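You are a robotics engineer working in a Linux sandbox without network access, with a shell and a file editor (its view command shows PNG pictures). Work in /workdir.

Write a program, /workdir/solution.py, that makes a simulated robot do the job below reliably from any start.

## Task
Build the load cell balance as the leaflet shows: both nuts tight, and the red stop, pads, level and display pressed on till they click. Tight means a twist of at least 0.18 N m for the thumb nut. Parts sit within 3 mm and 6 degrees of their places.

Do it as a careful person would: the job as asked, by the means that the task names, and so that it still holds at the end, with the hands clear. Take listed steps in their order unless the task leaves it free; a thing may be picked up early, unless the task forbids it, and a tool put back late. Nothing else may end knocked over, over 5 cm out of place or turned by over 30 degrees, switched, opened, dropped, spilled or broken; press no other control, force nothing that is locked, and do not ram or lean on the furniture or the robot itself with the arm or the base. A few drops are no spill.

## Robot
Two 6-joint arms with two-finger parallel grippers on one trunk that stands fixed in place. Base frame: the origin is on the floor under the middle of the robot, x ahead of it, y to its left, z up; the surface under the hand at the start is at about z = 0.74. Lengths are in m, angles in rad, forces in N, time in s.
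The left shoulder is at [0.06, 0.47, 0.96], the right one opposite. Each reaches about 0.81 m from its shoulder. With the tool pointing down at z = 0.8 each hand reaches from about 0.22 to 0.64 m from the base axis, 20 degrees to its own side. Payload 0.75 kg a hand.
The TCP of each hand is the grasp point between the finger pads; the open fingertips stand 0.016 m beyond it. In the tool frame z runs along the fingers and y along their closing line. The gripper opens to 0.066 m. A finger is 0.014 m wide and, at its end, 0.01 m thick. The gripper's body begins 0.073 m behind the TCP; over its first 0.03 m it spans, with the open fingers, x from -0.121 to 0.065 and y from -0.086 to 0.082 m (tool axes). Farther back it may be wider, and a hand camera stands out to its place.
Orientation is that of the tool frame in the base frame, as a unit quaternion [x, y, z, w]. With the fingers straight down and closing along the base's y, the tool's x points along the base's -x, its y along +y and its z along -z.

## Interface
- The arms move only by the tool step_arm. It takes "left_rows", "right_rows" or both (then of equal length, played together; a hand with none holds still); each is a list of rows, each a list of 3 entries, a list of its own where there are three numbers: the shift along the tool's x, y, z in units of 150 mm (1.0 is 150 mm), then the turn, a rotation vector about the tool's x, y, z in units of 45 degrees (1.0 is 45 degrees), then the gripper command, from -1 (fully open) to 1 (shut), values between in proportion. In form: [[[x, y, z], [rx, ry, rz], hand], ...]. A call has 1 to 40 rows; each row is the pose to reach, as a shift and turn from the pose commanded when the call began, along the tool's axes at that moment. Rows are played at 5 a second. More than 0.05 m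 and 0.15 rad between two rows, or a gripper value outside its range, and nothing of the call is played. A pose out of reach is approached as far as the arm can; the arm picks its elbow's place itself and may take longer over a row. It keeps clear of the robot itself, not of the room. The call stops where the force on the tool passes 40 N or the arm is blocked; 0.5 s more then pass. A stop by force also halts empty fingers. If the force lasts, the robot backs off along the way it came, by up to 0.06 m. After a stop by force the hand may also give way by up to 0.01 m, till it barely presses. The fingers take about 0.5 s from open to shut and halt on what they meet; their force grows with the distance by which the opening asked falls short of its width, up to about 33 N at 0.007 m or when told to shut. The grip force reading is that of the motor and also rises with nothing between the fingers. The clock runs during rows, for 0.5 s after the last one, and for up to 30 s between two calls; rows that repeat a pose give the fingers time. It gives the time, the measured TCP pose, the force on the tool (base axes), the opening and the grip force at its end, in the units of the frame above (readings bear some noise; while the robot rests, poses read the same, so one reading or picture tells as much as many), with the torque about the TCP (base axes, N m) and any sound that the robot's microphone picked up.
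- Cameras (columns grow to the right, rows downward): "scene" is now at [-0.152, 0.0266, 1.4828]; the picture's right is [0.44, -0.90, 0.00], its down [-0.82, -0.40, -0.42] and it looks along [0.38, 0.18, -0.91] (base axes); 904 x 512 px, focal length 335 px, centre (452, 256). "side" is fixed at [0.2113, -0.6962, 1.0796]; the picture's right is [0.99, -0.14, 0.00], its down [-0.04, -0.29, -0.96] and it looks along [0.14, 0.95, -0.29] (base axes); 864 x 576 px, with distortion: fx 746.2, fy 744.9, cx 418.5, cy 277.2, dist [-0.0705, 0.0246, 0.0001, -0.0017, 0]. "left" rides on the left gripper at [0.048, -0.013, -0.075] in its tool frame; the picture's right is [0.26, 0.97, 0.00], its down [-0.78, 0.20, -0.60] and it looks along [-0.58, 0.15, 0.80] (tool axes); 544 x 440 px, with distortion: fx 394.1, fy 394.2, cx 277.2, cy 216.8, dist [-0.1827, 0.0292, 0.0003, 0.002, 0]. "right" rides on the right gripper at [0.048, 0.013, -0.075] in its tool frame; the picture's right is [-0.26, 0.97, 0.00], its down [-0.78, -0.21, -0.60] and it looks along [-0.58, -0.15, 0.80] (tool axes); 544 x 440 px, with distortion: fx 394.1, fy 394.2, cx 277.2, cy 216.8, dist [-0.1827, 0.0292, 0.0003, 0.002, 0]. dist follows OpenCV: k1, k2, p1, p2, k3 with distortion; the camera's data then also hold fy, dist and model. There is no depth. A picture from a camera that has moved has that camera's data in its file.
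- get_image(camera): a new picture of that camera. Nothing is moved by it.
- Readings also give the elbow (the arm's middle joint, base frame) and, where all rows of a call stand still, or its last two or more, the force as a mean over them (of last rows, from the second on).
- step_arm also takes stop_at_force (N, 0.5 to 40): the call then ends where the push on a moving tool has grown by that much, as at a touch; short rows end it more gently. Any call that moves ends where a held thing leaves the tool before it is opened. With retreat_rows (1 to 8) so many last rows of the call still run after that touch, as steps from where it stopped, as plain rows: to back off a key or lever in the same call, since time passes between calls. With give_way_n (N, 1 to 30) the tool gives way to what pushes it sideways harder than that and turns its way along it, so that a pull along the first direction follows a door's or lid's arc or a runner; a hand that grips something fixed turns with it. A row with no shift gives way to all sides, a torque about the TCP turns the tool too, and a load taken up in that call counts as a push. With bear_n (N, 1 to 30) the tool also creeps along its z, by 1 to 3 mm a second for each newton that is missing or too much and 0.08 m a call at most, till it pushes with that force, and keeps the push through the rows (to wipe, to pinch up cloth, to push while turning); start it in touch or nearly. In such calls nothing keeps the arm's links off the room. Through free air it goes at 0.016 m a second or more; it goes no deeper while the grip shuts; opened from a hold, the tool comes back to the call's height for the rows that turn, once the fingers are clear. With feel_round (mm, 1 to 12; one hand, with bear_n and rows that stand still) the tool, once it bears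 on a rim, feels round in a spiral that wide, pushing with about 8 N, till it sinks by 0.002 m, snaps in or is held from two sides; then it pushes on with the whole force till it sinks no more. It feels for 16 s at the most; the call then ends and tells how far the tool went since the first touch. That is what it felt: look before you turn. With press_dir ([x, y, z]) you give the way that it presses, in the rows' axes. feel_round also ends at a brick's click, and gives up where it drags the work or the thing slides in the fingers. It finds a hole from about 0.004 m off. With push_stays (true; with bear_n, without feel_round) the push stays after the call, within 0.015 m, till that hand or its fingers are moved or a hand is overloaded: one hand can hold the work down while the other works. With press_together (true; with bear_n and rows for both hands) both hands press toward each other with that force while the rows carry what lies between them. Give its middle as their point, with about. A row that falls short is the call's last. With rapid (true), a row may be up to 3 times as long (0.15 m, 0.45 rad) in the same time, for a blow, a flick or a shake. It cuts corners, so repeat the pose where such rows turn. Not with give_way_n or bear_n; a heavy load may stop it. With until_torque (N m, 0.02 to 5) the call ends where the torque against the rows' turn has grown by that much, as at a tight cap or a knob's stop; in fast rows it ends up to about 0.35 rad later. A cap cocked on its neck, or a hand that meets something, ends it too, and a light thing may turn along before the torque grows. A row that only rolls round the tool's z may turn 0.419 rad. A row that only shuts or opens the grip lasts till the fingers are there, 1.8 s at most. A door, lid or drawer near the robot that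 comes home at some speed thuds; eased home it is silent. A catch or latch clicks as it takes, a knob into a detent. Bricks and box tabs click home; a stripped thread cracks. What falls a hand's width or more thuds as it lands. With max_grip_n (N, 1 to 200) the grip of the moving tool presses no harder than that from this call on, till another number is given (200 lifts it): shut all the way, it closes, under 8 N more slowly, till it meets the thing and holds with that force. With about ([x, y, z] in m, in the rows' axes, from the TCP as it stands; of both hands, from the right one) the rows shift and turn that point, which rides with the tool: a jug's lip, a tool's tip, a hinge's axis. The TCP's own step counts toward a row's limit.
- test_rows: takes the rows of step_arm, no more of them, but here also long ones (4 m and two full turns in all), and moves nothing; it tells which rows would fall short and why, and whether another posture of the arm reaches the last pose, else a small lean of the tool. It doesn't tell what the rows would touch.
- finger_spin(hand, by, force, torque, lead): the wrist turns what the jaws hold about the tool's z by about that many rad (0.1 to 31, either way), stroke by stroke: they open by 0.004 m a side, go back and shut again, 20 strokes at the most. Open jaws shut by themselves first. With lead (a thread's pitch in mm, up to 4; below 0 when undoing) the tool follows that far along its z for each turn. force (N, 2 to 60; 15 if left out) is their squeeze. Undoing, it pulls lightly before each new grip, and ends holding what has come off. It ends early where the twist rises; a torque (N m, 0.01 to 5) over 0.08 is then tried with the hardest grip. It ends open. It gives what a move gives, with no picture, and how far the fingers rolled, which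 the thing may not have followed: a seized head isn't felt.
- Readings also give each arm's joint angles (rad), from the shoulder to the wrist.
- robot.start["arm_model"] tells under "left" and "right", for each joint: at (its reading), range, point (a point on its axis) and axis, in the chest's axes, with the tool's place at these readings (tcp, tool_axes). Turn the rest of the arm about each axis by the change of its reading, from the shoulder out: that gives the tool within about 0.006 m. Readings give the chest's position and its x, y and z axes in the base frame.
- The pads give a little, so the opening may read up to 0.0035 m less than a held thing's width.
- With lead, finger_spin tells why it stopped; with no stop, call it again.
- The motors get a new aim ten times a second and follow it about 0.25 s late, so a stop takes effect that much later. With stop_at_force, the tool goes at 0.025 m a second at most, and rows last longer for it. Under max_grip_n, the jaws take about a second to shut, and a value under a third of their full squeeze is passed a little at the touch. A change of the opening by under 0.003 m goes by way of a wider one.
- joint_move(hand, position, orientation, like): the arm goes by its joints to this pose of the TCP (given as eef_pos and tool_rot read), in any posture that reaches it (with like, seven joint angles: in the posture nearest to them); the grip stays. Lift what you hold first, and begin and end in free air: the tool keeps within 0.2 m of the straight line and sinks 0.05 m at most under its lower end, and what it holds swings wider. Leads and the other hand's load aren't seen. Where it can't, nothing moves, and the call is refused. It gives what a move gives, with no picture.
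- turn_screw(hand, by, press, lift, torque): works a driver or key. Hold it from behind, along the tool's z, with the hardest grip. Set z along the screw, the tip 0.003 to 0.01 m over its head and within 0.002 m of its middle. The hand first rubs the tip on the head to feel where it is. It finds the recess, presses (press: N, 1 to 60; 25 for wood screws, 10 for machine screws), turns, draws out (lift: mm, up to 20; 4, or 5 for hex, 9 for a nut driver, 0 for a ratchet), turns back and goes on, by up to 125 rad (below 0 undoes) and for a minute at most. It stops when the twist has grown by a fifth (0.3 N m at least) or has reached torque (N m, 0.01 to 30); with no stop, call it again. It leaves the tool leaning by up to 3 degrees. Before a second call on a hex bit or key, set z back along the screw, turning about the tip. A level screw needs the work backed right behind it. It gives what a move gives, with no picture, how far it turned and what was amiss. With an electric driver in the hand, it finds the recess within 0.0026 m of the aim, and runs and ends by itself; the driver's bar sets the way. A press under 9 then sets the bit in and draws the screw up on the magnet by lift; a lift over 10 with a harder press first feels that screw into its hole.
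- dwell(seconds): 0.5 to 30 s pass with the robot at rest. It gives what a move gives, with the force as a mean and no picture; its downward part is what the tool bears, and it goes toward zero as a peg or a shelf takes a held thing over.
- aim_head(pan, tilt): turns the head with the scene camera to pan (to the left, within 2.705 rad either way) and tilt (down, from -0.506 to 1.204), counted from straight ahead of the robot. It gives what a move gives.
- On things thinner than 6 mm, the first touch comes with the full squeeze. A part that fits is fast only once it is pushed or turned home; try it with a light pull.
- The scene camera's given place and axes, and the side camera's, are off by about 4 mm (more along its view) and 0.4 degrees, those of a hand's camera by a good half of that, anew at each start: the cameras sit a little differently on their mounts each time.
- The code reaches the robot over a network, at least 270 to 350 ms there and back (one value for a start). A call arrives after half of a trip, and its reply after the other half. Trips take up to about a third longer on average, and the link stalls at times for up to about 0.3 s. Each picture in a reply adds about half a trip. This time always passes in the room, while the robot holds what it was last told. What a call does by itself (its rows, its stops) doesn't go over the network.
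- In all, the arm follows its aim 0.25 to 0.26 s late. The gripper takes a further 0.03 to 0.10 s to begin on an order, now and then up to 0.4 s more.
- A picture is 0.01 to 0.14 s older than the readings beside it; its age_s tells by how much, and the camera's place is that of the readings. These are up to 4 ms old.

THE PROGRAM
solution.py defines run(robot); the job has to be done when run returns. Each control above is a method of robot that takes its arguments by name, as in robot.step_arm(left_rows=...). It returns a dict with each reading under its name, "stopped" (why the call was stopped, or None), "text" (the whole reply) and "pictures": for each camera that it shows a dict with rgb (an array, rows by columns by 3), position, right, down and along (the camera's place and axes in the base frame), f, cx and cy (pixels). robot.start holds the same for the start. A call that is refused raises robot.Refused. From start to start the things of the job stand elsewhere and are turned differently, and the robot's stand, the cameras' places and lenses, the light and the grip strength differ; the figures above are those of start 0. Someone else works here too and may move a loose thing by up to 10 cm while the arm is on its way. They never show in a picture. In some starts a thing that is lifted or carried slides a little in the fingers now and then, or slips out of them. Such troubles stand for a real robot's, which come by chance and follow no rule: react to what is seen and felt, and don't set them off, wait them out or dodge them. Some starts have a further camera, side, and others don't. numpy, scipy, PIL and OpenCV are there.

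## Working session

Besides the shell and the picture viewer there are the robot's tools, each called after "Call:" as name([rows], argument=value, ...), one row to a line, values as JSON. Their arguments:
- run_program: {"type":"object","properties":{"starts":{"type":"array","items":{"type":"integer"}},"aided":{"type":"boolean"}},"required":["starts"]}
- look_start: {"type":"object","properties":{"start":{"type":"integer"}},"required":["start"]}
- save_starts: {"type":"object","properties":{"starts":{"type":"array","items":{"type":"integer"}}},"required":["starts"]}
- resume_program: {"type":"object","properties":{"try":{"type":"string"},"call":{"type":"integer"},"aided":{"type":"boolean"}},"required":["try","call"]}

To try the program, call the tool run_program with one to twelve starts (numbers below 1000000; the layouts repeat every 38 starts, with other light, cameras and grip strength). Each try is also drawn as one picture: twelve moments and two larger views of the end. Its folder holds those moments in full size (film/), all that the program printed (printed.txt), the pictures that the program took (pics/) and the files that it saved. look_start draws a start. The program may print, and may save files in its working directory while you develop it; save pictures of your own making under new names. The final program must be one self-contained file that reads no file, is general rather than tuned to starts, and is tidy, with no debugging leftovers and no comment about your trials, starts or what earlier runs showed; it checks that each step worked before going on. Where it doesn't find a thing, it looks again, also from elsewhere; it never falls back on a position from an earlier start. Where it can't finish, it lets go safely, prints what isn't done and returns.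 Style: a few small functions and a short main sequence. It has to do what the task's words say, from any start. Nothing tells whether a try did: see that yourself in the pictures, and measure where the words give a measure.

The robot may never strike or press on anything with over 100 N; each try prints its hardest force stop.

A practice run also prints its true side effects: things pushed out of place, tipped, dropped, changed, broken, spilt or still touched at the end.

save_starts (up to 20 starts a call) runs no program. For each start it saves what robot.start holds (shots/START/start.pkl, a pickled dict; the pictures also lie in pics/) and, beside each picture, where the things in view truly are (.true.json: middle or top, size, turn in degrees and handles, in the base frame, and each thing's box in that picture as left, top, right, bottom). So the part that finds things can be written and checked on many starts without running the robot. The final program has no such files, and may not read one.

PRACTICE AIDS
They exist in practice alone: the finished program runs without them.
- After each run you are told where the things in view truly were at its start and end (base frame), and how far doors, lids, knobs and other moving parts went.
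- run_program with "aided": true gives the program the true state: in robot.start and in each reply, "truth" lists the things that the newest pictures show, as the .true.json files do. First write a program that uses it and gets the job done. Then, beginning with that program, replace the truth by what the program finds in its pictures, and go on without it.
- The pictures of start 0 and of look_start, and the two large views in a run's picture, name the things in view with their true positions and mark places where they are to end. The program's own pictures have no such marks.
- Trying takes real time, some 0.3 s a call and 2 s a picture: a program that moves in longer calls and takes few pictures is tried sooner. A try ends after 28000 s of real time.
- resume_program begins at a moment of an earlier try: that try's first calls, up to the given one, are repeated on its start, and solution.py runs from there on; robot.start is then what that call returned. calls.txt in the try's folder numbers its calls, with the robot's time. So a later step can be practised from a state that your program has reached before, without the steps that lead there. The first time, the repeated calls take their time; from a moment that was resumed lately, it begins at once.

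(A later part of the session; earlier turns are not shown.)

```bash
cd /workdir; ls -la . src dev; wc -l src/*; cat src/a_geom.py src/b_vision.py
```

```text
.:
total 68
drwxr-xr-x  8 agent agent  4096 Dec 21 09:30 .
drwxr-xr-x 22 root  root   4096 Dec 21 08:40 ..
drwxr-xr-x  2 agent agent  4096 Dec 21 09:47 dev
drwxr-xr-x  2 agent agent  4096 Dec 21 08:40 pics
drwxr-xr-x 10 agent agent  4096 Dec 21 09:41 runs
drwxr-xr-x 40 agent agent  4096 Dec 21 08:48 shots
-rw-r--r--  1 agent agent 32481 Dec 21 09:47 solution.py
drwxr-xr-x  2 agent agent  4096 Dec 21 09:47 src
drwxr-xr-x  3 agent agent  4096 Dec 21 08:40 start0
-rw-r--r--  1 agent agent   916 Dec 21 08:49 stats.py

dev:
total 29244
drwxr-xr-x 2 agent agent     4096 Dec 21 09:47 .
drwxr-xr-x 8 agent agent     4096 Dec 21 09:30 ..
-rw-r--r-- 1 agent agent     1135 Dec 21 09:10 an1.py
-rw-r--r-- 1 agent agent     2154 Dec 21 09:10 an2.py
-rw-r--r-- 1 agent agent     1503 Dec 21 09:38 an3.py
-rw-r--r-- 1 agent agent     1480 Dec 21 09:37 ba.py
-rw-r--r-- 1 agent agent    39352 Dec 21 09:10 ba14.pkl
-rw-r--r-- 1 agent agent     2985 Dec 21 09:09 ba_base.py
-rw-r--r-- 1 agent agent     3212 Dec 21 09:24 ba_fing.py
-rw-r--r-- 1 agent agent     2775 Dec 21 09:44 ba_parts.py
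-rw-r--r-- 1 agent agent    45740 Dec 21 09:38 ba_plate.pkl
-rw-r--r-- 1 agent agent     2867 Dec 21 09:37 ba_plate.py
-rwxr-xr-x 1 agent agent      212 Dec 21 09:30 build.sh
-rw-r--r-- 1 agent agent     1296 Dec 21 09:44 cal_off.py
-rw-r--r-- 1 agent agent      912 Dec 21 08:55 cam.py
-rw-r--r-- 1 agent agent      691 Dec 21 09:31 dbg.py
-rw-r--r-- 1 agent agent      638 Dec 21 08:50 e1.py
-rw-r--r-- 1 agent agent      922 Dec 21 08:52 e2.py
-rw-r--r-- 1 agent agent     1673 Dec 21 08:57 e3.py
-rw-r--r-- 1 agent agent     1772 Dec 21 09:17 e4.py
-rw-r--r-- 1 agent agent     6729 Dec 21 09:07 fit0.py
-rw-r--r-- 1 agent agent     1046 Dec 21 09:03 kin0.py
-rw-r--r-- 1 agent agent     1411 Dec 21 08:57 lib0.py
-rw-r--r-- 1 agent agent      735 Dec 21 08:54 mont.py
-rw-r--r-- 1 agent agent 29701712 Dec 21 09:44 parts8.pkl
-rw-r--r-- 1 agent agent     1750 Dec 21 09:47 plan_off.py
-rwxr-xr-x 1 agent agent      120 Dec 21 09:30 py
-rw-r--r-- 1 agent agent    32481 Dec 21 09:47 sol.py
-rw-r--r-- 1 agent agent      288 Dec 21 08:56 truth.py
-rw-r--r-- 1 agent agent     1512 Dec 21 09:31 viz.py
-rw-r--r-- 1 agent agent     2154 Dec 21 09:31 x1.py
-rw-r--r-- 1 agent agent      734 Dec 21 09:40 x2.py

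src:
total 56
drwxr-xr-x 2 agent agent 4096 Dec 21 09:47 .
drwxr-xr-x 8 agent agent 4096 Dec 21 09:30 ..
-rw-r--r-- 1 agent agent 1286 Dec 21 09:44 a_geom.py
-rw-r--r-- 1 agent agent 7359 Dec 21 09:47 b_vision.py
-rw-r--r-- 1 agent agent 8308 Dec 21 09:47 c_parts.py
-rw-r--r-- 1 agent agent 7904 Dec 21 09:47 d_arm.py
-rw-r--r-- 1 agent agent 1903 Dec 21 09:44 e_calib.py
-rw-r--r-- 1 agent agent 4618 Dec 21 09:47 f_plan.py
-rw-r--r-- 1 agent agent 1103 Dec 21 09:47 h_job.py
   61 src/a_geom.py
  125 src/b_vision.py
  171 src/c_parts.py
  158 src/d_arm.py
   40 src/e_calib.py
  101 src/f_plan.py
   26 src/h_job.py
  682 total
"""Builds the load cell balance.  Lengths are in mm; a pose is a 4 x 4 matrix."""
import itertools
from dataclasses import dataclass

import cv2
import numpy as np
from numpy.linalg import inv, norm
from scipy.spatial.transform import Rotation

TABLE = 740.0


class Trouble(Exception):
    """A step did not work."""


# ---------------------------------------------------------------- poses

def frame(rotation, place):
    pose = np.eye(4)
    pose[:3, :3], pose[:3, 3] = rotation, place
    return pose


def at(x=0, y=0, z=0):
    return frame(np.eye(3), (x, y, z))


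def nudge(shift_and_turn):
    v = np.asarray(shift_and_turn, float)
    return frame(cv2.Rodrigues(v[3:])[0], v[:3])


def twist(pose):
    return np.concatenate([pose[:3, 3], Rotation.from_matrix(pose[:3, :3]).as_rotvec()])


def rx(angle):
    return nudge([0, 0, 0, angle, 0, 0])


def ry(angle):
    return nudge([0, 0, 0, 0, angle, 0])


def rz(angle):
    return nudge([0, 0, 0, 0, 0, angle])


def apply(pose, points):
    return np.asarray(points, float) @ pose[:3, :3].T + pose[:3, 3]


def yaw_of(pose):
    return np.arctan2(pose[1, 0], pose[0, 0])


def between(a, b, share):
    """The pose a share of the way along the straight line from a to b."""
    return a @ nudge(share * twist(inv(a) @ b))


# ---------------------------------------------------------------- fitting outlines to pictures

def sample(image, uv):
    uv = np.asarray(uv, np.float32)
    return cv2.remap(image, uv[..., 0], uv[..., 1], cv2.INTER_LINEAR)


class View:
    """A picture with its camera; `free` marks the pixels that nothing known stands before."""

    def __init__(self, picture):
        self.image = cv2.GaussianBlur(picture["rgb"].astype(np.float32), (0, 0), 0.7)
        self.focal = np.array([picture["f"], picture.get("fy", picture["f"])])
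        self.centre = np.array([picture["cx"], picture["cy"]])
        self.dist = np.array(picture.get("dist", np.zeros(5)), float)
        axes = Rotation.from_matrix(np.c_[picture["right"], picture["down"], picture["along"]])
        self.pose = frame(axes.as_matrix(), 1000 * np.array(picture["position"]))
        self.free = np.pad(np.ones(np.array(self.image.shape[:2]) - 6, np.float32), 3)

    def pixels(self, seen):
        """Where points given in the camera's frame show in the picture."""
        x, y = np.moveaxis(seen[..., :2] / np.maximum(seen[..., 2:], 1), -1, 0)
        k1, k2, p1, p2, k3 = self.dist
        r = np.minimum(x * x + y * y, 2)
        gain = 1 + r * (k1 + r * (k2 + r * k3))
        bent = [x * gain + 2 * p1 * x * y + p2 * (r + 2 * x * x), y * gain + 2 * p2 * x * y + p1 * (r + 2 * y * y)]
        return np.stack(bent, -1) * self.focal + self.centre

    def project(self, points):
        return self.pixels(apply(inv(self.pose), points))

    def hide(self, points, rim=3):
        """Marks what the convex body with these corners covers."""
        points = np.asarray(points)
        uv = self.project((points[:, None] + points[None]).reshape(-1, 3) / 2)
        hull = cv2.convexHull(np.clip(uv, -3000, 3000).round().astype(np.int32))
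        cv2.fillConvexPoly(self.free, hull, 0)
        cv2.polylines(self.free, [hull], True, 0, 2 * rim + 1)

    def outline(self, shape, seen):
        """The shape's edge points, their pixels, outward normals and colours, and which show."""
        edges = shape(inv(seen)[:3, 3])
        points = apply(seen, edges[:, :3])
        uv = self.pixels(points)
        along, out = (self.pixels(points + 0.1 * edges[:, k:k + 3] @ seen[:3, :3].T) - uv for k in (3, 6))
        normal = along[:, ::-1] * (1, -1) / (norm(along, axis=1)[:, None] + 1e-9)
        normal *= np.where((normal * out).sum(1) < 0, -1, 1)[:, None]
        shows = (points[:, 2] > 20) & (sample(self.free, uv[None])[0] > 0.5)
        return edges[:, :3], uv, normal, edges[:, 9:], shows

    def edge_offsets(self, uv, normal, colours, reach):
        """How far along each normal the nearest strong edge lies, and how much it counts."""
        steps = np.arange(-reach - 2, reach + 2.1, 0.5)
        line = uv[:, None] + steps[None, :, None] * normal[:, None]
        rgb = sample(self.image, line)
        value, light = (rgb * colours[:, None, :3]).sum(2), rgb.mean(2)
        drop = value[:, :-4] - value[:, 4:]
        drop = np.where(colours[:, 3:] > 0, abs(drop), drop)
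        contrast = drop / ((light[:, :-4] + light[:, 4:]) / 2 + 25) * (sample(self.free, line)[:, 2:-2] > 0.5)
        before, here, after = drop[:, :-2], drop[:, 1:-1], drop[:, 2:]
        contrast = contrast[:, 1:-1] * ((here >= before) & (here > after))
        best = (np.minimum(contrast, 0.5) * np.exp(-0.5 * (steps[3:-3] / reach) ** 2)).argmax(1)
        offset = steps[3:-3] + 0.25 * (before - after) / np.minimum(before - 2 * here + after, -1e-6)
        each = np.arange(len(uv)), best
        return np.clip(offset[each], -reach - 2, reach + 2), np.clip((contrast[each] - 0.05) / 0.1, 0, 1)

    def refine(self, shape, seen, prior, trust, reaches):
        """Draws the shape onto the picture's edges, held near the prior pose by `trust`."""
        for reach in reaches:
            points, uv, normal, colours, shows = self.outline(shape, seen)
            if shows.sum() < 8:
                return Fit(self.pose @ seen, 0, 0, np.zeros((6, 6)))
            points, uv, normal = points[shows], uv[shows], normal[shows]
            offset, strength = self.edge_offsets(uv, normal, colours[shows], reach)
            steps = np.diag([1e-2] * 3 + [1e-5] * 3)
            slopes = np.array([((self.pixels(apply(seen @ nudge(s), points)) - uv) * normal).sum(1) / s.sum()
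                               for s in steps])
            for k in range(1, 6):
                miss = offset + ((uv - self.pixels(apply(seen, points))) * normal).sum(1)
                width = max(0.6, reach * 0.6 ** k)
                weighted = slopes * strength / (1 + (miss / width) ** 2) ** 2 / max(width, 1) ** 2
                pull = weighted @ miss - trust @ twist(inv(prior) @ seen)
                seen = seen @ nudge(np.linalg.solve(weighted @ slopes.T + trust, pull))
        hits = ((abs(miss) < 1.2) & (strength > 0.2)).sum()
        return Fit(self.pose @ seen, hits / len(miss), hits, weighted @ slopes.T)

    def shifts(self, shape, seen, span, count=3):
        """The shifts within `span` pixels that lay the shape's outline best on edges."""
        _, uv, normal, colours, _ = self.outline(shape, seen)
        soft, edge = cv2.GaussianBlur(np.log(self.image + 20), (0, 0), 2.5), 2 * span
        slope = np.dstack([cv2.Sobel(soft, -1, 1, 0), cv2.Sobel(soft, -1, 0, 1)]) / 8 * self.free[..., None]
        slope = np.pad(slope, ((edge, edge), (edge, edge), (0, 0)))
        near = ((uv > -span) & (uv < np.array(self.free.shape[::-1]) + span - 1)).all(1)
        score = np.zeros((2 * span // 3 + 1,) * 2, np.float32)
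        for (u, v), n, c in zip(uv[near].round().astype(int) + span, normal[near], colours[near]):
            drop = slope[v:v + edge + 1:3, u:u + edge + 1:3] @ -np.outer(n, c[:3]).ravel()
            score += np.clip(abs(drop) / 2 if c[3] else drop, -0.02, 0.07)
        peaks = np.argwhere(score == cv2.dilate(score, np.ones((5, 5))))
        return sorted(3.0 * peaks[:, ::-1] - span, key=lambda s: -score[tuple(((s[::-1] + span) / 3).astype(int))])[:count]

    def fit(self, shape, pose, spread, span=0, turns=(0,), axes=None):
        """Finds the shape near a pose, known to within `spread` along and about its own or other axes."""
        link = np.eye(4) if axes is None else inv(axes) @ pose
        change = np.array([twist(link @ nudge(step) @ inv(link)) * 1e4 for step in np.eye(6) / 1e4]) / spread
        prior, trust = inv(self.pose) @ pose, change @ change.T
        if not span:
            return self.refine(shape, prior, prior, trust, (6, 4, 3, 2))
        fits = []
        for seen in (prior @ rz(turn) for turn in turns):
            steps = np.diag([1] * 3 + [1e-3] * 3)
            slopes = np.array([(self.pixels((seen @ nudge(s))[:3, 3]) - self.pixels(seen[:3, 3])) / s.sum() for s in steps])
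            gain = inv(trust) @ slopes @ inv(slopes.T @ inv(trust) @ slopes + np.eye(2))
            fits += [self.refine(shape, seen @ nudge(gain @ shift), prior, trust, (12, 8, 5, 3, 2))
                     for shift in self.shifts(shape, seen, span)]
        return max(fits, key=lambda fit: fit.share * fit.hits)


@dataclass
class Fit:
    pose: np.ndarray
    share: float            # of the outline's visible points, those that lie on an edge
    hits: int
    sharpness: np.ndarray   # inverse covariance of the pose, by the picture alone
```

```bash
cd /workdir; cat src/c_parts.py src/d_arm.py
```

```text
# ---------------------------------------------------------------- the shapes of things
# An edge point is a row: place, direction, outward direction, and the mix of R, G, B that is
# greater inside than outside, with a 1 after it where either side may be the greater.

BRIGHT, DARK, EITHER = (0.5, 0.2, 0.3, 0), (-0.33, -0.33, -0.33, 0), (0.33, 0.33, 0.33, 1)
RED, BLUE, WARM, LIME = (1, -1, 0, 0), (-0.5, -0.5, 1, 0), (1, -0.4, -0.6, 0), (0, 0.8, -1, 0)


def polygon(corners, step=2.0):
    """Points and outward normals along a polygon given anticlockwise."""
    corners, rows = np.array(corners, float), []
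    for a, b in zip(corners, np.roll(corners, -1, 0)):
        length = norm(b - a)
        x, y = (b - a) / length
        rows += [[*(a + s * np.array([x, y])), y, -x] for s in np.linspace(1.2, length - 1.2, max(2, int(length / step)))]
    return np.array(rows)


def rectangle(length, width, x=0, step=2.0):
    return polygon(np.array([(-1, -1), (1, -1), (1, 1), (-1, 1)]) * (length / 2, width / 2) + (x, 0), step)


def circle(radius, x=0, y=0, count=32):
    """A negative radius makes a hole."""
    angles = np.arange(count) * 2 * np.pi / count
    out = np.c_[np.cos(angles), np.sin(angles)]
    return np.c_[radius * out + (x, y), out]


def flat(line, z, colour):
    zero = np.zeros(len(line))
    return np.c_[line[:, :2], z + zero, -line[:, 3], line[:, 2], zero, line[:, 2:], zero, np.tile(colour, (len(line), 1))]


def prism(line, low, high, colour, eye):
    """The level edges of an upright body that bound it as seen from the eye."""
    facing = ((eye[:2] - line[:, :2]) * line[:, 2:]).sum(1) > 0
    top, foot = flat(line[facing != (eye[2] > high)], high, colour), flat(line[facing != (eye[2] < low)], low, colour)
    top[:, 8], foot[:, 8] = 1, -1
    return np.vstack([top, foot])


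def cylinder(radius, low, high, colour, eye, x=0, y=0, count=32):
    towards = eye[:2] - (x, y)
    angles = np.arctan2(*towards[::-1]) + np.array([-1, 1]) * np.arccos(min(1, radius / norm(towards)))
    flanks = [[x + radius * np.cos(a), y + radius * np.sin(a), z, 0, 0, 1, np.cos(a), np.sin(a), 0, *colour]
              for a in angles for z in np.arange(low + 1.5, high - 1, 3)]
    return np.vstack([prism(circle(radius, x, y, count), low, high, colour, eye), *flanks])


PLATE_TOP = 15.0
STUD, PEG, RING, BRACKETS = (22.1, 83.1), (22.1, -22.9), (-54.8, -94.9), (-53.8, 70.2)
BRACKET = np.array([(21.6, 12.1), (21.6, 35.6), (-21.6, 35.6), (-21.6, 12.1),
                    (-18.6, 12.1), (-18.6, 32.6), (18.6, 32.6), (18.6, 12.1)])
PLATE_RIM = flat(rectangle(169.5, 249.5, step=5), -1.2, BRIGHT)
BRACKET_RIMS = np.vstack([polygon(side * BRACKET + BRACKETS, 3) for side in (1, -1)])


def plate_shape(eye):
    """The base, from the middle of its top face."""
    return np.vstack([PLATE_RIM, prism(BRACKET_RIMS, 0, 4.1, DARK, eye),
                      prism(circle(14.5, *RING), 0, 4.6, DARK, eye), prism(circle(-11.4, *RING), 0, 4.6, DARK, eye)])


FINGERTIP = 16.0


def finger_shape(gap):
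    """The edges that a hand's camera sees of its fingers, in the tool's frame."""
    lines = [((-1.6, -0.35, 15.9), (8.1, -0.35, 15.9), (0, -1, 0.3), 8),
             ((-1.6, -0.35, 15.9), (-19.3, 4.5, -34.1), (0, -1, 0), 20),
             ((8.1, 2.3, 15.9), (14.3, 14.8, -14.1), (1, 0, 1), 16)]
    rows = np.array([[*point, *np.subtract(b, a) / norm(np.subtract(b, a)), *out]
                     for a, b, out, count in lines for point in np.linspace(a, b, count + 2)[1:-1]])
    rows[:, 1] += gap / 2
    rows = np.vstack([rows, rows * ((1, -1, 1) * 3)])
    return lambda eye: np.c_[rows, np.tile(DARK, (len(rows), 1))]


BLADE = np.array([(-1.6, -0.4, 15.9), (8.1, -0.4, 15.9), (8.1, 2.3, 15.9), (-23.2, 5.5, -45), (-23.2, 27, -45),
                  (20.7, 3, -45), (20.7, 27.6, -45)])
KNUCKLE = np.array([(x, y, z) for x, z in ((24.8, -38), (0, -45), (20, -62)) for y in (4.5, 30)])


def finger_bodies(gap):
    return [(body + (0, gap / 2, 0)) * (1, side, 1) for body in (BLADE, KNUCKLE) for side in (1, -1)]


def block(length, width, height, x=0, y=0):
    return np.array(list(itertools.product((x - length / 2, x + length / 2), (y - width / 2, y + width / 2), (0, height))))


def drum(radius, height, x=0, y=0):
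    return np.array([(*point, z) for point in circle(radius * 1.04, x, y, 12)[:, :2] for z in (0, height)])


def holes(x, z, radii, colour):
    """The stud's hole at x and the pins' holes beside it."""
    return np.vstack([flat(circle(radii[abs(k)], x + 15 * k, 0, 14), z, colour) for k in (-1, 0, 1)])


def grip(width, x=0, z=9, yaw=0):
    """Where the fingers pinch a part, and how wide it is there."""
    return rz(yaw) @ at(x, 0, z), width


@dataclass(eq=False)
class Kind:
    """A kind of part.  Its frame lies in the middle of its foot, with x along it."""
    name: str
    bodies: list        # convex bodies that hold it
    shape: object       # eye -> edge points
    grips: list
    turns: int = 24     # how many ways round it fits
    guises: int = 1     # how many more ways round it looks alike from afar

    @property
    def corners(self):
        return np.vstack(self.bodies)


QUARTERS = [rz(k * np.pi / 2) for k in range(4)]
CROSS = polygon([apply(turn, (x, y, 0))[:2] for turn in QUARTERS for x, y in ((55, -12), (55, 12), (12, 12))], 3)
CARRIER_PEGS = [turn @ at(46, 0, 9) for turn in QUARTERS]
SPACER_TOP = np.vstack([flat(rectangle(46, 26), 11.8, BLUE), holes(0, 11.6, (3.9, 2.9), (0, 0, -1, 0))])
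NUT_TOP = np.vstack([flat(circle(12.7, count=48), 14, WARM), flat(circle(3.6, count=16), 13.6, (-1, 0.4, 0.6, 0))])
CELL_TOP = np.vstack([flat(rectangle(152, 28, step=3), 23.7, EITHER), flat(rectangle(42, 21.5, step=3), 24, EITHER),
                      holes(-53, 23.8, (3.5, 2.5), DARK)])
CARRIER_TOP = np.vstack([holes(0, 8.7, (3.7, 2.7), DARK),
                         *[flat(circle(2.7, *peg[:2, 3], 12), 15.4, BRIGHT) for peg in CARRIER_PEGS]])
DISPLAY_TOP = np.vstack([flat(rectangle(40, 22, -8), 21.4, BRIGHT), flat(circle(5.5, 22, 0, 20), 22, RED)])
PAN_RIM = flat(circle(66, count=120), 26, BRIGHT)

STOP = Kind("red stop", [drum(8, 12)], lambda eye: cylinder(8, 0.5, 10.5, RED, eye), [grip(16)])
SPACER = Kind("spacer", [block(46, 26, 12)], lambda eye: SPACER_TOP, [grip(26)], 2)
CELL = Kind("load cell", [block(152, 28, 24), block(34, 6, 43, 53), drum(3, 51, 53)], lambda eye: CELL_TOP,
            [grip(28, x, 12, yaw) for x in (-10, 10) for yaw in (0, np.pi)], 1, 2)
NUT = Kind("thumb nut", [drum(13, 14)], lambda eye: NUT_TOP, [grip(26)])
CARRIER = Kind("carrier", [block(110, 24, 9), block(24, 110, 9), *[drum(3, 16, *peg[:2, 3]) for peg in CARRIER_PEGS]],
               lambda eye: np.vstack([prism(CROSS, 0.3, 8.7, DARK, eye), CARRIER_TOP]),
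               [grip(24, -25, 8, yaw) for yaw in (0, np.pi / 2)], 2, 2)
PAD = Kind("pad", [drum(7, 19)], lambda eye: cylinder(7, 0.5, 18, WARM, eye), [grip(14, z=11)])
LEVEL = Kind("level", [drum(11, 16)], lambda eye: np.vstack([cylinder(11, 0.5, 15, EITHER, eye), flat(circle(9), 16, LIME)]),
             [grip(22, z=13)])
DISPLAY = Kind("display", [block(64, 36, 22)], lambda eye: np.vstack([prism(rectangle(64, 36), 0.5, 20, DARK, eye), DISPLAY_TOP]),
               [grip(36, 0, 13, yaw) for yaw in (0, np.pi)], 1, 2)
PAN = Kind("pan", [drum(66, 26)], lambda eye: PAN_RIM,
           [(at(0, side * 62, 18) @ rx(-side * 0.38), 2) for side in (1, -1)])
PLATE_BODIES = [block(170, 250, 0), drum(3, 41, *STUD), block(4, 34, 19, *STUD), drum(3, 6, *PEG),
                drum(14.5, 5, *RING), block(43, 71, 4, *BRACKETS)]


@dataclass(eq=False)
class Thing:
    kind: Kind
    pose: np.ndarray

    @property
    def bodies(self):
        return [apply(self.pose, body) for body in self.kind.bodies]


def hand_points(gap):
    """Points on the side of a gripper that faces its work."""
    fingers = [(x * (7.5 + 20 * back), side * (gap / 2 + y * (10 + 16 * back)), FINGERTIP - 61 * back)
               for back in np.linspace(0, 1, 6) for x in (-1, 0, 1) for y in (0, 0.5, 1) for side in (1, -1)]
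    slabs = [(-30, 30, 87, -70), (40, 67, 25, -66), (-122, -40, 27, -85)]
    return np.array(fingers + [(x, y, z) for x0, x1, wide, z in slabs for x in np.linspace(x0, x1, 7)
                               for y in np.linspace(-wide, wide, wide // 7 + 1)])


# ---------------------------------------------------------------- the arms

UPPER_ARM, FOREARM, HAND = 305.9, 300.1, 199.7
OPEN = 66.0
STRAIGHTEST = 0.24   # the least bend of the elbow
DOWN = ry(np.pi)
LAG = np.array([[-2.5, -38, -12, -2, -4, -2], [2.5, 0, 0, 2, 5, 2]]) / 1000   # command less angle, each way
MOUNT_SPREAD = [2] * 3 + [0.003] * 3
ERROR_SPREAD = np.r_[0.04, 0.02, 0.02, 0.07, 0.07, 0.03, MOUNT_SPREAD, 12, 12, 6, 0.006, 0.006, 0.01]


def forward(q):
    """The tool's pose from the shoulder."""
    return (rz(q[0]) @ ry(q[1]) @ at(z=UPPER_ARM) @ ry(q[2]) @ at(z=FOREARM)
            @ rz(q[3]) @ ry(q[4]) @ rz(q[5]) @ at(z=HAND))


def joints(pose, least=0.0):
    """The joint angles that put the tool at a pose from the shoulder, or as near as the elbow allows."""
    x, y, z = wrist = pose[:3, 3] - HAND * pose[:3, 2]
    elbow = np.arccos(np.clip((wrist @ wrist - UPPER_ARM ** 2 - FOREARM ** 2) / (2 * UPPER_ARM * FOREARM), -1, np.cos(least)))
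    lift = np.arctan2(np.hypot(x, y), z) - np.arctan2(FOREARM * np.sin(elbow), UPPER_ARM + FOREARM * np.cos(elbow))
    swing = np.arctan2(y, x)
    r = (rz(swing) @ ry(lift + elbow)).T @ pose
    return np.array([swing, lift, elbow, np.arctan2(r[1, 2], r[0, 2]), np.arccos(np.clip(r[2, 2], -1, 1)),
                     np.arctan2(r[2, 1], -r[2, 0])])


class Arm:
    """One arm.  Its poses are the true ones: it corrects for its joints' offsets and friction."""

    def __init__(self, robot, side):
        self.robot, self.side, self.sign = robot, side, 1 if side == "left" else -1
        self.shoulder = at(*1000 * (np.array(robot.start["chest position"]) + robot.start["arm_model"][side]["point"][1]))
        self.error = np.zeros(18)   # of the joints, the camera's mount and the shoulder's pose
        self.doubt = np.diag(ERROR_SPREAD ** 2)
        self.lag, self.way, self.opening = LAG.copy(), np.ones(6, int), OPEN
        self.read(robot.start)
        self.command = self.q
        self.mount = inv(self.shoulder @ forward(self.q)) @ View(robot.start["pictures"][side]).pose

    def read(self, reply):
        turn = Rotation.from_quat(reply[self.side + "_tool_rot"]).as_matrix()
        self.q = joints(inv(self.shoulder) @ frame(turn, 1000 * np.array(reply[self.side + "_eef_pos"])))
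        self.gap, self.reply = 1000 * reply[self.side + "_finger_gap"], reply

    def poses(self, error):
        """The tool's and the camera's pose, given these errors."""
        tool = self.shoulder @ nudge(error[12:]) @ forward(self.q + error[:6])
        return tool, tool @ nudge(error[6:12]) @ self.mount

    @property
    def tool(self):
        return self.poses(self.error)[0]

    def solve(self, pose):
        return joints(inv(self.shoulder @ nudge(self.error[12:])) @ pose, STRAIGHTEST) - self.error[:6]

    def strain(self, pose):
        """How awkward a pose is for the arm; infinite where it is out of reach."""
        q = self.solve(pose) + self.error[:6]
        if not (STRAIGHTEST + 0.02 < q[2] < 2.5 and abs(q[3]) < 1.3 and 0.3 < q[4] < 2.05 and abs(q[5]) < 2.85):
            return np.inf
        return 2 * max(0, 0.55 - q[2]) + 0.05 * q[5] ** 2

    def rest(self):
        """Sets the command anew where the arm stands, after a call that left it unknown."""
        pose = self.shoulder @ forward(self.q)
        self.command = self.q
        self.read(self.robot.joint_move(hand=self.side, position=list(pose[:3, 3] / 1000),
                                        orientation=list(Rotation.from_matrix(pose[:3, :3]).as_quat()),
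                                        like=self.reply[self.side + "_joint angles"]))

    def play(self, commands, **options):
        """Sends joint commands as rows, with rows put between those that lie too far apart."""
        poses = [forward(self.command)]
        for a, b in zip([self.command, *commands], commands):
            step = twist(inv(forward(a)) @ forward(b))
            count = int(max(norm(step[:3]) / 45, norm(step[3:]) / 0.135)) + 1
            poses += [forward(q) for q in np.linspace(a, b, count + 1)[1:]]
        for k in range(0, len(poses) - 1, 40):
            steps = [twist(inv(poses[k]) @ pose) for pose in poses[k + 1:k + 41]]
            rows = [[list(s[:3] / 150), list(s[3:] / (np.pi / 4)), 1 - 2 * self.opening / OPEN] for s in steps]
            self.read(self.robot.step_arm(**{self.side + "_rows": rows}, **options))
            self.command = joints(poses[k + len(rows)])
            if self.reply["stopped"]:
                self.rest()
                raise Trouble("the %s arm was stopped" % self.side)

    def follow(self, path, free=True):
        """Goes through joint angles, each command leading by the lag for the way its joint turns."""
        commands, since, last = [], self.q, self.q
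        for goal in path:
            way = np.where(abs(goal - last) > 1e-4, goal > last, self.way)
            since, self.way = np.where(way != self.way, last, since), way
            lead = self.lag[way, range(6)]
            if not commands and abs(last + lead - self.command).max() > 0.01:
                commands.append(last + lead)
            commands.append(goal + lead)
            last = goal
        self.play(commands + commands[-1:])
        if free:
            self.lag[way, range(6)] += np.where(abs(last - since) > 0.005, 0.7, 0.4) * np.clip(last - self.q, -0.015, 0.015)

    def line(self, start, goal, step):
        """Joint angles along a straight line, `step` mm apart and closer at its end."""
        way = twist(inv(start) @ goal)
        count = int(max(norm(way[:3]) / step, norm(way[3:]) / 0.12, 1)) + 1
        shares = np.r_[np.arange(1, count), count - 0.4, count - 0.1, count] / count
        return [self.solve(between(start, goal, share)) for share in shares]

    def move(self, goal, step=30, free=True):
        self.follow(self.line(self.tool, goal, step), free)

    def settle(self, goal, within=0.7):
        """Moves gently, and again while the tool rests beside its goal."""
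        for _ in range(4):
            self.move(goal, 6)
            if norm((self.tool - goal)[:3, 3] * (1, 1, 0.4)) < within:
                break

    def relax(self):
        """Stops pushing on whatever the tool touches."""
        self.play(np.linspace(self.command, self.q + self.lag.mean(0), 3)[1:])

    def grip(self, opening, **options):
        self.opening = min(opening, OPEN)
        self.play([self.command] * 2, **options)

    def look(self):
        """A picture from the hand, at the camera's true pose and with the fingers marked."""
        view = View(self.robot.get_image(camera=self.side)["pictures"][self.side])
        self.q = joints(inv(self.shoulder) @ view.pose @ inv(self.mount))
        view.pose = self.poses(self.error)[1]
        for body in finger_bodies(self.gap):
            view.hide(apply(self.tool, body))
        return view

    def learn(self, view, fit, truly, spread):
        """Corrects the arm's errors by a fit of something whose pose is known (None: its fingers)."""
        seen, error = inv(view.pose) @ fit.pose, self.error

        def miss(error):
            tool, camera = self.poses(error)
            return twist(inv(camera @ seen) @ (tool if truly is None else truly))
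        noise = inv(fit.sharpness + 1e-4 * np.eye(6)) + np.diag(np.square(spread))
        for _ in range(3):
            slopes = np.array([(miss(error + step) - miss(error)) / step.sum() for step in np.diag(ERROR_SPREAD / 1000)]).T
            surprise = miss(error) + slopes @ (self.error - error)
            weight = inv(slopes @ self.doubt @ slopes.T + noise)
            gain = self.doubt @ slopes.T @ weight
            error = self.error - gain @ surprise
        likely = fit.share > 0.6 and surprise @ weight @ surprise < 30
        if likely:
            self.error, self.doubt = error, self.doubt - gain @ slopes @ self.doubt
        return likely
```

```bash
cd /workdir; cat src/e_calib.py src/f_plan.py src/h_job.py; cat dev/build.sh dev/py dev/dbg.py dev/viz.py dev/plan_off.py
```

```text
PLATE_SPREAD = [0.3] * 3 + [0.0015] * 3


def viewpoint(place, target):
    """The tool's pose at a place with a target in the clear part of its camera's picture."""
    x, y, z = np.subtract(target, place)
    return at(*place) @ rz(np.arctan2(y, x)) @ ry(0.42 - np.arctan2(np.hypot(x, y) + 48, 75 - z)) @ DOWN


def travel(arm, goal, height=TABLE + 170):
    """Goes up, over everything on the bench, and down to the goal."""
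    start = arm.tool
    lifted = [at(z=max(0, height - pose[2, 3])) @ pose for pose in (start, goal)]
    q = [arm.solve(pose) for pose in lifted]
    across = np.linspace(*q, int(abs(q[1] - q[0]).max() / 0.12) + 2)[1:]
    arm.follow([*arm.line(start, lifted[0], 40), *across, *arm.line(lifted[1], goal, 30)])


def park(arm):
    travel(arm, at(*arm.shoulder[:3, 3] + (280, 0, 60)) @ DOWN)


def calibrate(arm, plate):
    """Learns the arm's errors from pictures of its own fingers and of the base."""
    way = plate[:2, 3] - arm.shoulder[:2, 3]
    ahead = at(*arm.shoulder[:2, 3], TABLE) @ rz(np.arctan2(way[1], way[0]))
    far, fingers, plates = min(norm(way) - 30, 570), 0, 0
    for place in (far - 40, 0, 190), (far - 30, 100, 130), (far - 150, 0, 130), (far - 30, -100, 130), (far - 40, 0, 110):
        travel(arm, viewpoint(apply(ahead, place), plate[:3, 3]), TABLE + 110)
        view = arm.look()
        fit = view.fit(plate_shape, plate, [25] * 3 + [0.1] * 3, 60, (0,) if plates else (-0.06, 0, 0.06))
        plates += fit.hits > 80 and arm.learn(view, fit, plate, PLATE_SPREAD)
        if fingers < 2:
            view.free[3:-3, 3:-3] = 1
            fit = view.fit(finger_shape(arm.gap), view.pose @ inv(nudge(arm.error[6:12]) @ arm.mount), MOUNT_SPREAD, 24)
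            fingers += fit.share > 0.8 and arm.learn(view, fit, None, PLATE_SPREAD)
    if plates < 3 or not fingers:
        raise Trouble("the %s hand cannot make out the base" % arm.side)


# ---------------------------------------------------------------- planning

CELL_SIZE, MAP_CORNER, MAP_SHAPE = 3.0, np.array([90, -700]), (480, 280)
PINCH = np.array([1.5, 0, 10])   # the point between the pads that is set on a grip
LEANS = np.radians([0, 5, 10, 15, 20, 25, 30, 35, 40, -8, -16])


def cells(points):
    """Column and row on the map of the bench."""
    return np.clip(np.round((np.asarray(points)[..., :2] - MAP_CORNER) / CELL_SIZE).astype(np.int32), 0,
                   np.array(MAP_SHAPE[::-1]) - 1)


def widen(image, mm):
    return cv2.dilate(image, cv2.getStructuringElement(cv2.MORPH_ELLIPSE, (2 * round(mm / CELL_SIZE) + 1,) * 2))


def overlap(heights, points):
    """How deep the points reach into what stands on the bench."""
    column, row = cells(points).T
    return (heights[row, column] - points[:, 2]).max()


@dataclass
class Grasp:
    arm: Arm
    hold: np.ndarray   # the tool's pose in the part's frame
    width: float
    lean: float


def grasps(arms, kind):
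    for arm, (place, width), lean in itertools.product(arms, kind.grips, LEANS):
        rise = 7.5 * abs(np.sin(lean)) + 6 * (np.cos(lean) - 1)
        pinch = PINCH * (kind is not NUT, 1, 1)
        yield Grasp(arm, place @ at(z=rise) @ ry(-lean) @ DOWN @ at(*-pinch), width, lean)


class Room:
    """The room that the bench leaves a hand, apart from one thing that it is to handle."""

    def __init__(self, bench, thing=None):
        self.known = np.full(MAP_SHAPE, TABLE, np.float32)
        bodies = [apply(bench.plate, body) for body in PLATE_BODIES]
        bodies += [body for other in [*bench.loose, *bench.built.values()] if other is not thing for body in other.bodies]
        for body in sorted(bodies, key=lambda body: body[:, 2].max()):
            cv2.fillConvexPoly(self.known, cv2.convexHull(cells(body)), body[:, 2].max())
        self.close, self.clutter = widen(self.known, 4), widen(bench.clutter, 6)
        self.wide = np.maximum(widen(self.known, 12), self.clutter)

    def best(self, grasp, kind, pose, rise):
        """The cost and the tool's pose of the best way round to hold a part that is at a pose."""
        points, best = hand_points(grasp.width + 14), (np.inf, None)
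        margins = np.where(points[:, 2:] < -20, (0, 0, 6), 0)
        for turn in range(kind.turns):
            tool = pose @ rz(2 * np.pi * turn / kind.turns) @ grasp.hold
            cost = grasp.arm.strain(tool)
            if cost < best[0]:
                hand = apply(tool, points) - margins
                cost += grasp.arm.strain(at(z=rise) @ tool) + np.clip(overlap(self.wide, hand) / 15, 0, 3)
                if cost < best[0] and overlap(self.close, hand) < 0:
                    best = cost, tool
        return best

    def free_spots(self, kind, near):
        """Places on the bench, well apart and nearest first, where a part can be set down."""
        radius = norm(kind.corners[:, :2], axis=1).max()
        taken = widen(np.maximum(self.known, self.clutter), radius + 18) > TABLE + 1
        points = np.argwhere(~taken)[:, ::-1] * CELL_SIZE + MAP_CORNER
        spots = []
        while len(points) and len(spots) < 8:
            spots.append(points[norm(points - near, axis=1).argmin()])
            points = points[norm(points - spots[-1], axis=1) > 60]
        return [at(*spot, TABLE) for spot in spots]


def plan(bench, thing, seat, depth):
    """The grasp, the tool's pose to take the part, and where it goes: its seat or a nearer place."""
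    room, kind = Room(bench, thing), thing.kind
    options = list(grasps(bench.arms, kind))
    leans = np.array([grasp.lean for grasp in options]) / np.radians(20)

    def costs(pose, rise=20):
        return np.array([room.best(grasp, kind, pose, rise)[0] for grasp in options])
    take = costs(thing.pose) + 0.3 * leans ** 2
    put = costs(seat, depth + 12) + (40 if kind is NUT else 2) * leans ** 2
    best = (take + put).min(), (take + put).argmin(), seat
    if best[0] > put.min() + 2.5:
        spots = room.free_spots(kind, bench.plate[:2, 3])
        if kind.corners.max() < 40:
            spots.insert(0, bench.plate @ at(-58, -28))
        for spot in spots:
            for pose in [spot @ rz(turn * np.pi / 12) for turn in range(0, 24 // kind.turns, 2)]:
                stay = costs(pose)
                total = (take + stay).min() + (stay + put).min() + 2.5
                best = min(best, (total, (take + stay).argmin(), pose), key=lambda option: option[0])
    if best[0] == np.inf:
        raise Trouble("neither hand can reach the %s" % kind.name)
    return options[best[1]], best[2], best[0]


# ---------------------------------------------------------------- the job

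@dataclass
class Step:
    name: str
    kind: Kind
    host: str           # the part that it goes on
    place: np.ndarray   # its pose on that part
    depth: float        # how far above its seat it first touches
    clicks: bool = False


ACROSS = rz(-np.pi / 2)
STEPS = [Step("red stop", STOP, "base", at(*PEG), 6, True),
         Step("first spacer", SPACER, "base", at(*STUD) @ ACROSS, 41),
         Step("load cell", CELL, "base", at(*STUD, 12) @ ACROSS @ at(53), 29),
         Step("first nut", NUT, "base", at(*STUD, 36), 5),
         Step("second spacer", SPACER, "load cell", at(53, 0, 24), 27),
         Step("carrier", CARRIER, "load cell", at(53, 0, 36), 15),
         Step("second nut", NUT, "carrier", at(z=9), 6),
         *[Step("pad %d" % (k + 1), PAD, "carrier", peg, 7, True) for k, peg in enumerate(CARRIER_PEGS)],
         Step("level", LEVEL, "base", at(*RING), 5, True),
         Step("display", DISPLAY, "base", at(*BRACKETS) @ ACROSS, 4, True),
         Step("pan", PAN, "carrier", at(z=28), 3)]

#!/bin/bash
# usage: build.sh [experiment file]
cd /workdir; cat src/[a-z]_*.py $1 > solution.py; cat src/[a-z]_*.py > dev/sol.py; python3 -c "import ast;ast.parse(open('solution.py').read())"; wc -l solution.py
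#!/bin/bash
cd /workdir; PYTHONPATH=$PYTHONPATH:/workdir/dev OMP_NUM_THREADS=1 OPENBLAS_NUM_THREADS=1 exec python3 "$@"

# ---- development helpers
import pickle, time as _t
np.set_printoptions(precision=2,suppress=True,linewidth=200)
LOG=[]
def truth(robot,name,cam='scene',src=None):
    th=src if src is not None else robot.get_image(camera=cam)['truth']
    return [t for t in th if name in t['name']]
def tpose(t): return at(t['centre'][0]*1000,t['centre'][1]*1000,t['foot_top_z'][0]*1000)@rz(np.radians(t['yaw']))
def snap(arm,tag,**kw):
    v=arm.look(); LOG.append(dict(tag=tag,side=arm.side,pose=v.pose,tool=arm.tool,gap=arm.gap,image=v.image.round().astype(np.uint8),free=v.free.astype(bool),focal=v.focal,centre=v.centre,dist=v.dist,**kw)); return v
def save(): pickle.dump(LOG,open('log.pkl','wb'))
import sys; sys.path.insert(0,'/workdir/dev')
from sol import *
from mont import mont
import pickle, json
np.set_printoptions(precision=3,suppress=True,linewidth=220)
def load(path):
    d=json.load(open(path.replace('.png','.json'))); d['rgb']=cv2.imread(path)[:,:,::-1].copy(); return d
def draw(v,items=(),scale=2,gamma=0.8,mask=True,crop=None,text=None):
    im=(255*(v.image[:,:,::-1]/255)**gamma)
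    if mask: im=im*(1-0.25*(1-v.free[...,None]))+(1-v.free[...,None])*np.array([50,0,0])
    im=cv2.resize(np.clip(im,0,255).astype(np.uint8),None,fx=scale,fy=scale,interpolation=cv2.INTER_CUBIC)
    cols=[(255,0,255),(0,255,255),(255,255,0),(0,0,255)]
    for k,(shape,pose) in enumerate(items):
        _,uv,n,c,ok=v.outline(shape,inv(v.pose)@pose)
        for u,o in zip(uv,ok):
            if abs(u).max()<2000 and (o or not mask): cv2.circle(im,tuple(np.round(((u+.5)*scale-.5)*16).astype(int)),18,cols[k%4],-1,cv2.LINE_AA,4)
    if crop is not None:
        u,w=crop; u=np.array(u)*scale; x0,y0=np.clip((u-w*scale/2).astype(int),0,np.array(im.shape[1::-1])-w*scale); im=im[y0:y0+w*scale,x0:x0+w*scale].copy()
    if text: cv2.putText(im,text,(4,16),0,0.5,(0,255,255),1,cv2.LINE_AA)
    return im
def vof(d):
    v=View.__new__(View); v.image=d['image'].astype(np.float32); v.free=d['free'].astype(np.float32); v.focal,v.centre,v.dist,v.pose=d['focal'],d['centre'],d['dist'],d['pose']; return v
def logof(n):
    import glob; return pickle.load(open(glob.glob('/workdir/runs/%03d_*/log.pkl'%n)[0],'rb'))
from viz import *
from truth import things
import time, types
NAMES={'blue spacer':SPACER,'bar load cell':CELL,'pan carrier':CARRIER,'round pan':PAN,'overload stop':STOP,'thumb nut':NUT,'bubble level':LEVEL,'display module':DISPLAY,'pan pad':PAD}
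def tpose(t): return at(t['centre'][0]*1000,t['centre'][1]*1000,TABLE)@rz(np.radians(t['yaw']))
def fake(s):
    class R: start=None
    R.start=pickle.load(open(f'shots/{s}/start.pkl','rb')); T=things(s)
    b=types.SimpleNamespace(arms=[Arm(R,'left'),Arm(R,'right')],loose=[Thing(NAMES[t['name']],tpose(t)) for t in T if t['name'] in NAMES],built={},clutter=np.full(MAP_SHAPE,TABLE,np.float32))
    B=[t for t in T if 'balance base' in t['name']]
    if not B: return None
    b.plate=at(*tpose(B[0])[:2,3],755); b.clutter[:,:int((230-90)/3)]+=2; b.clutter[:,int((b.plate[0,3]+230-90)/3):]+=2
    return b
if __name__=='__main__':
  for s in map(int,sys.argv[1:]):
    b=fake(s); t0=time.time()
    if b is None: continue
    out=[]
    for st in STEPS:
        seat=(b.plate if st.host=='base' else b.built[st.host].pose)@st.place
        c=[t for t in b.loose if t.kind is st.kind]
        if not c: b.built[st.name]=Thing(st.kind,seat); out.append(st.name+':-'); continue
        th=c[0]; o=st.name+':'
        for k in range(3):
            try: g,to,cost=plan(b,th,seat,st.depth)
            except Trouble as e: o+='FAIL'; break
            o+='%s%d'%(g.arm.side[0].upper(),round(np.degrees(g.lean)))
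            if to is seat: break
            o+='>(%d,%d)'%tuple((to-b.plate)[:2,3]); th.pose=to
        b.loose.remove(th); th.pose=seat; b.built[st.name]=th; out.append(o)
    print(s,b.plate[:2,3],'%.0fs'%(time.time()-t0),' '.join(out).replace('first ','').replace('second ',''),flush=True)
```

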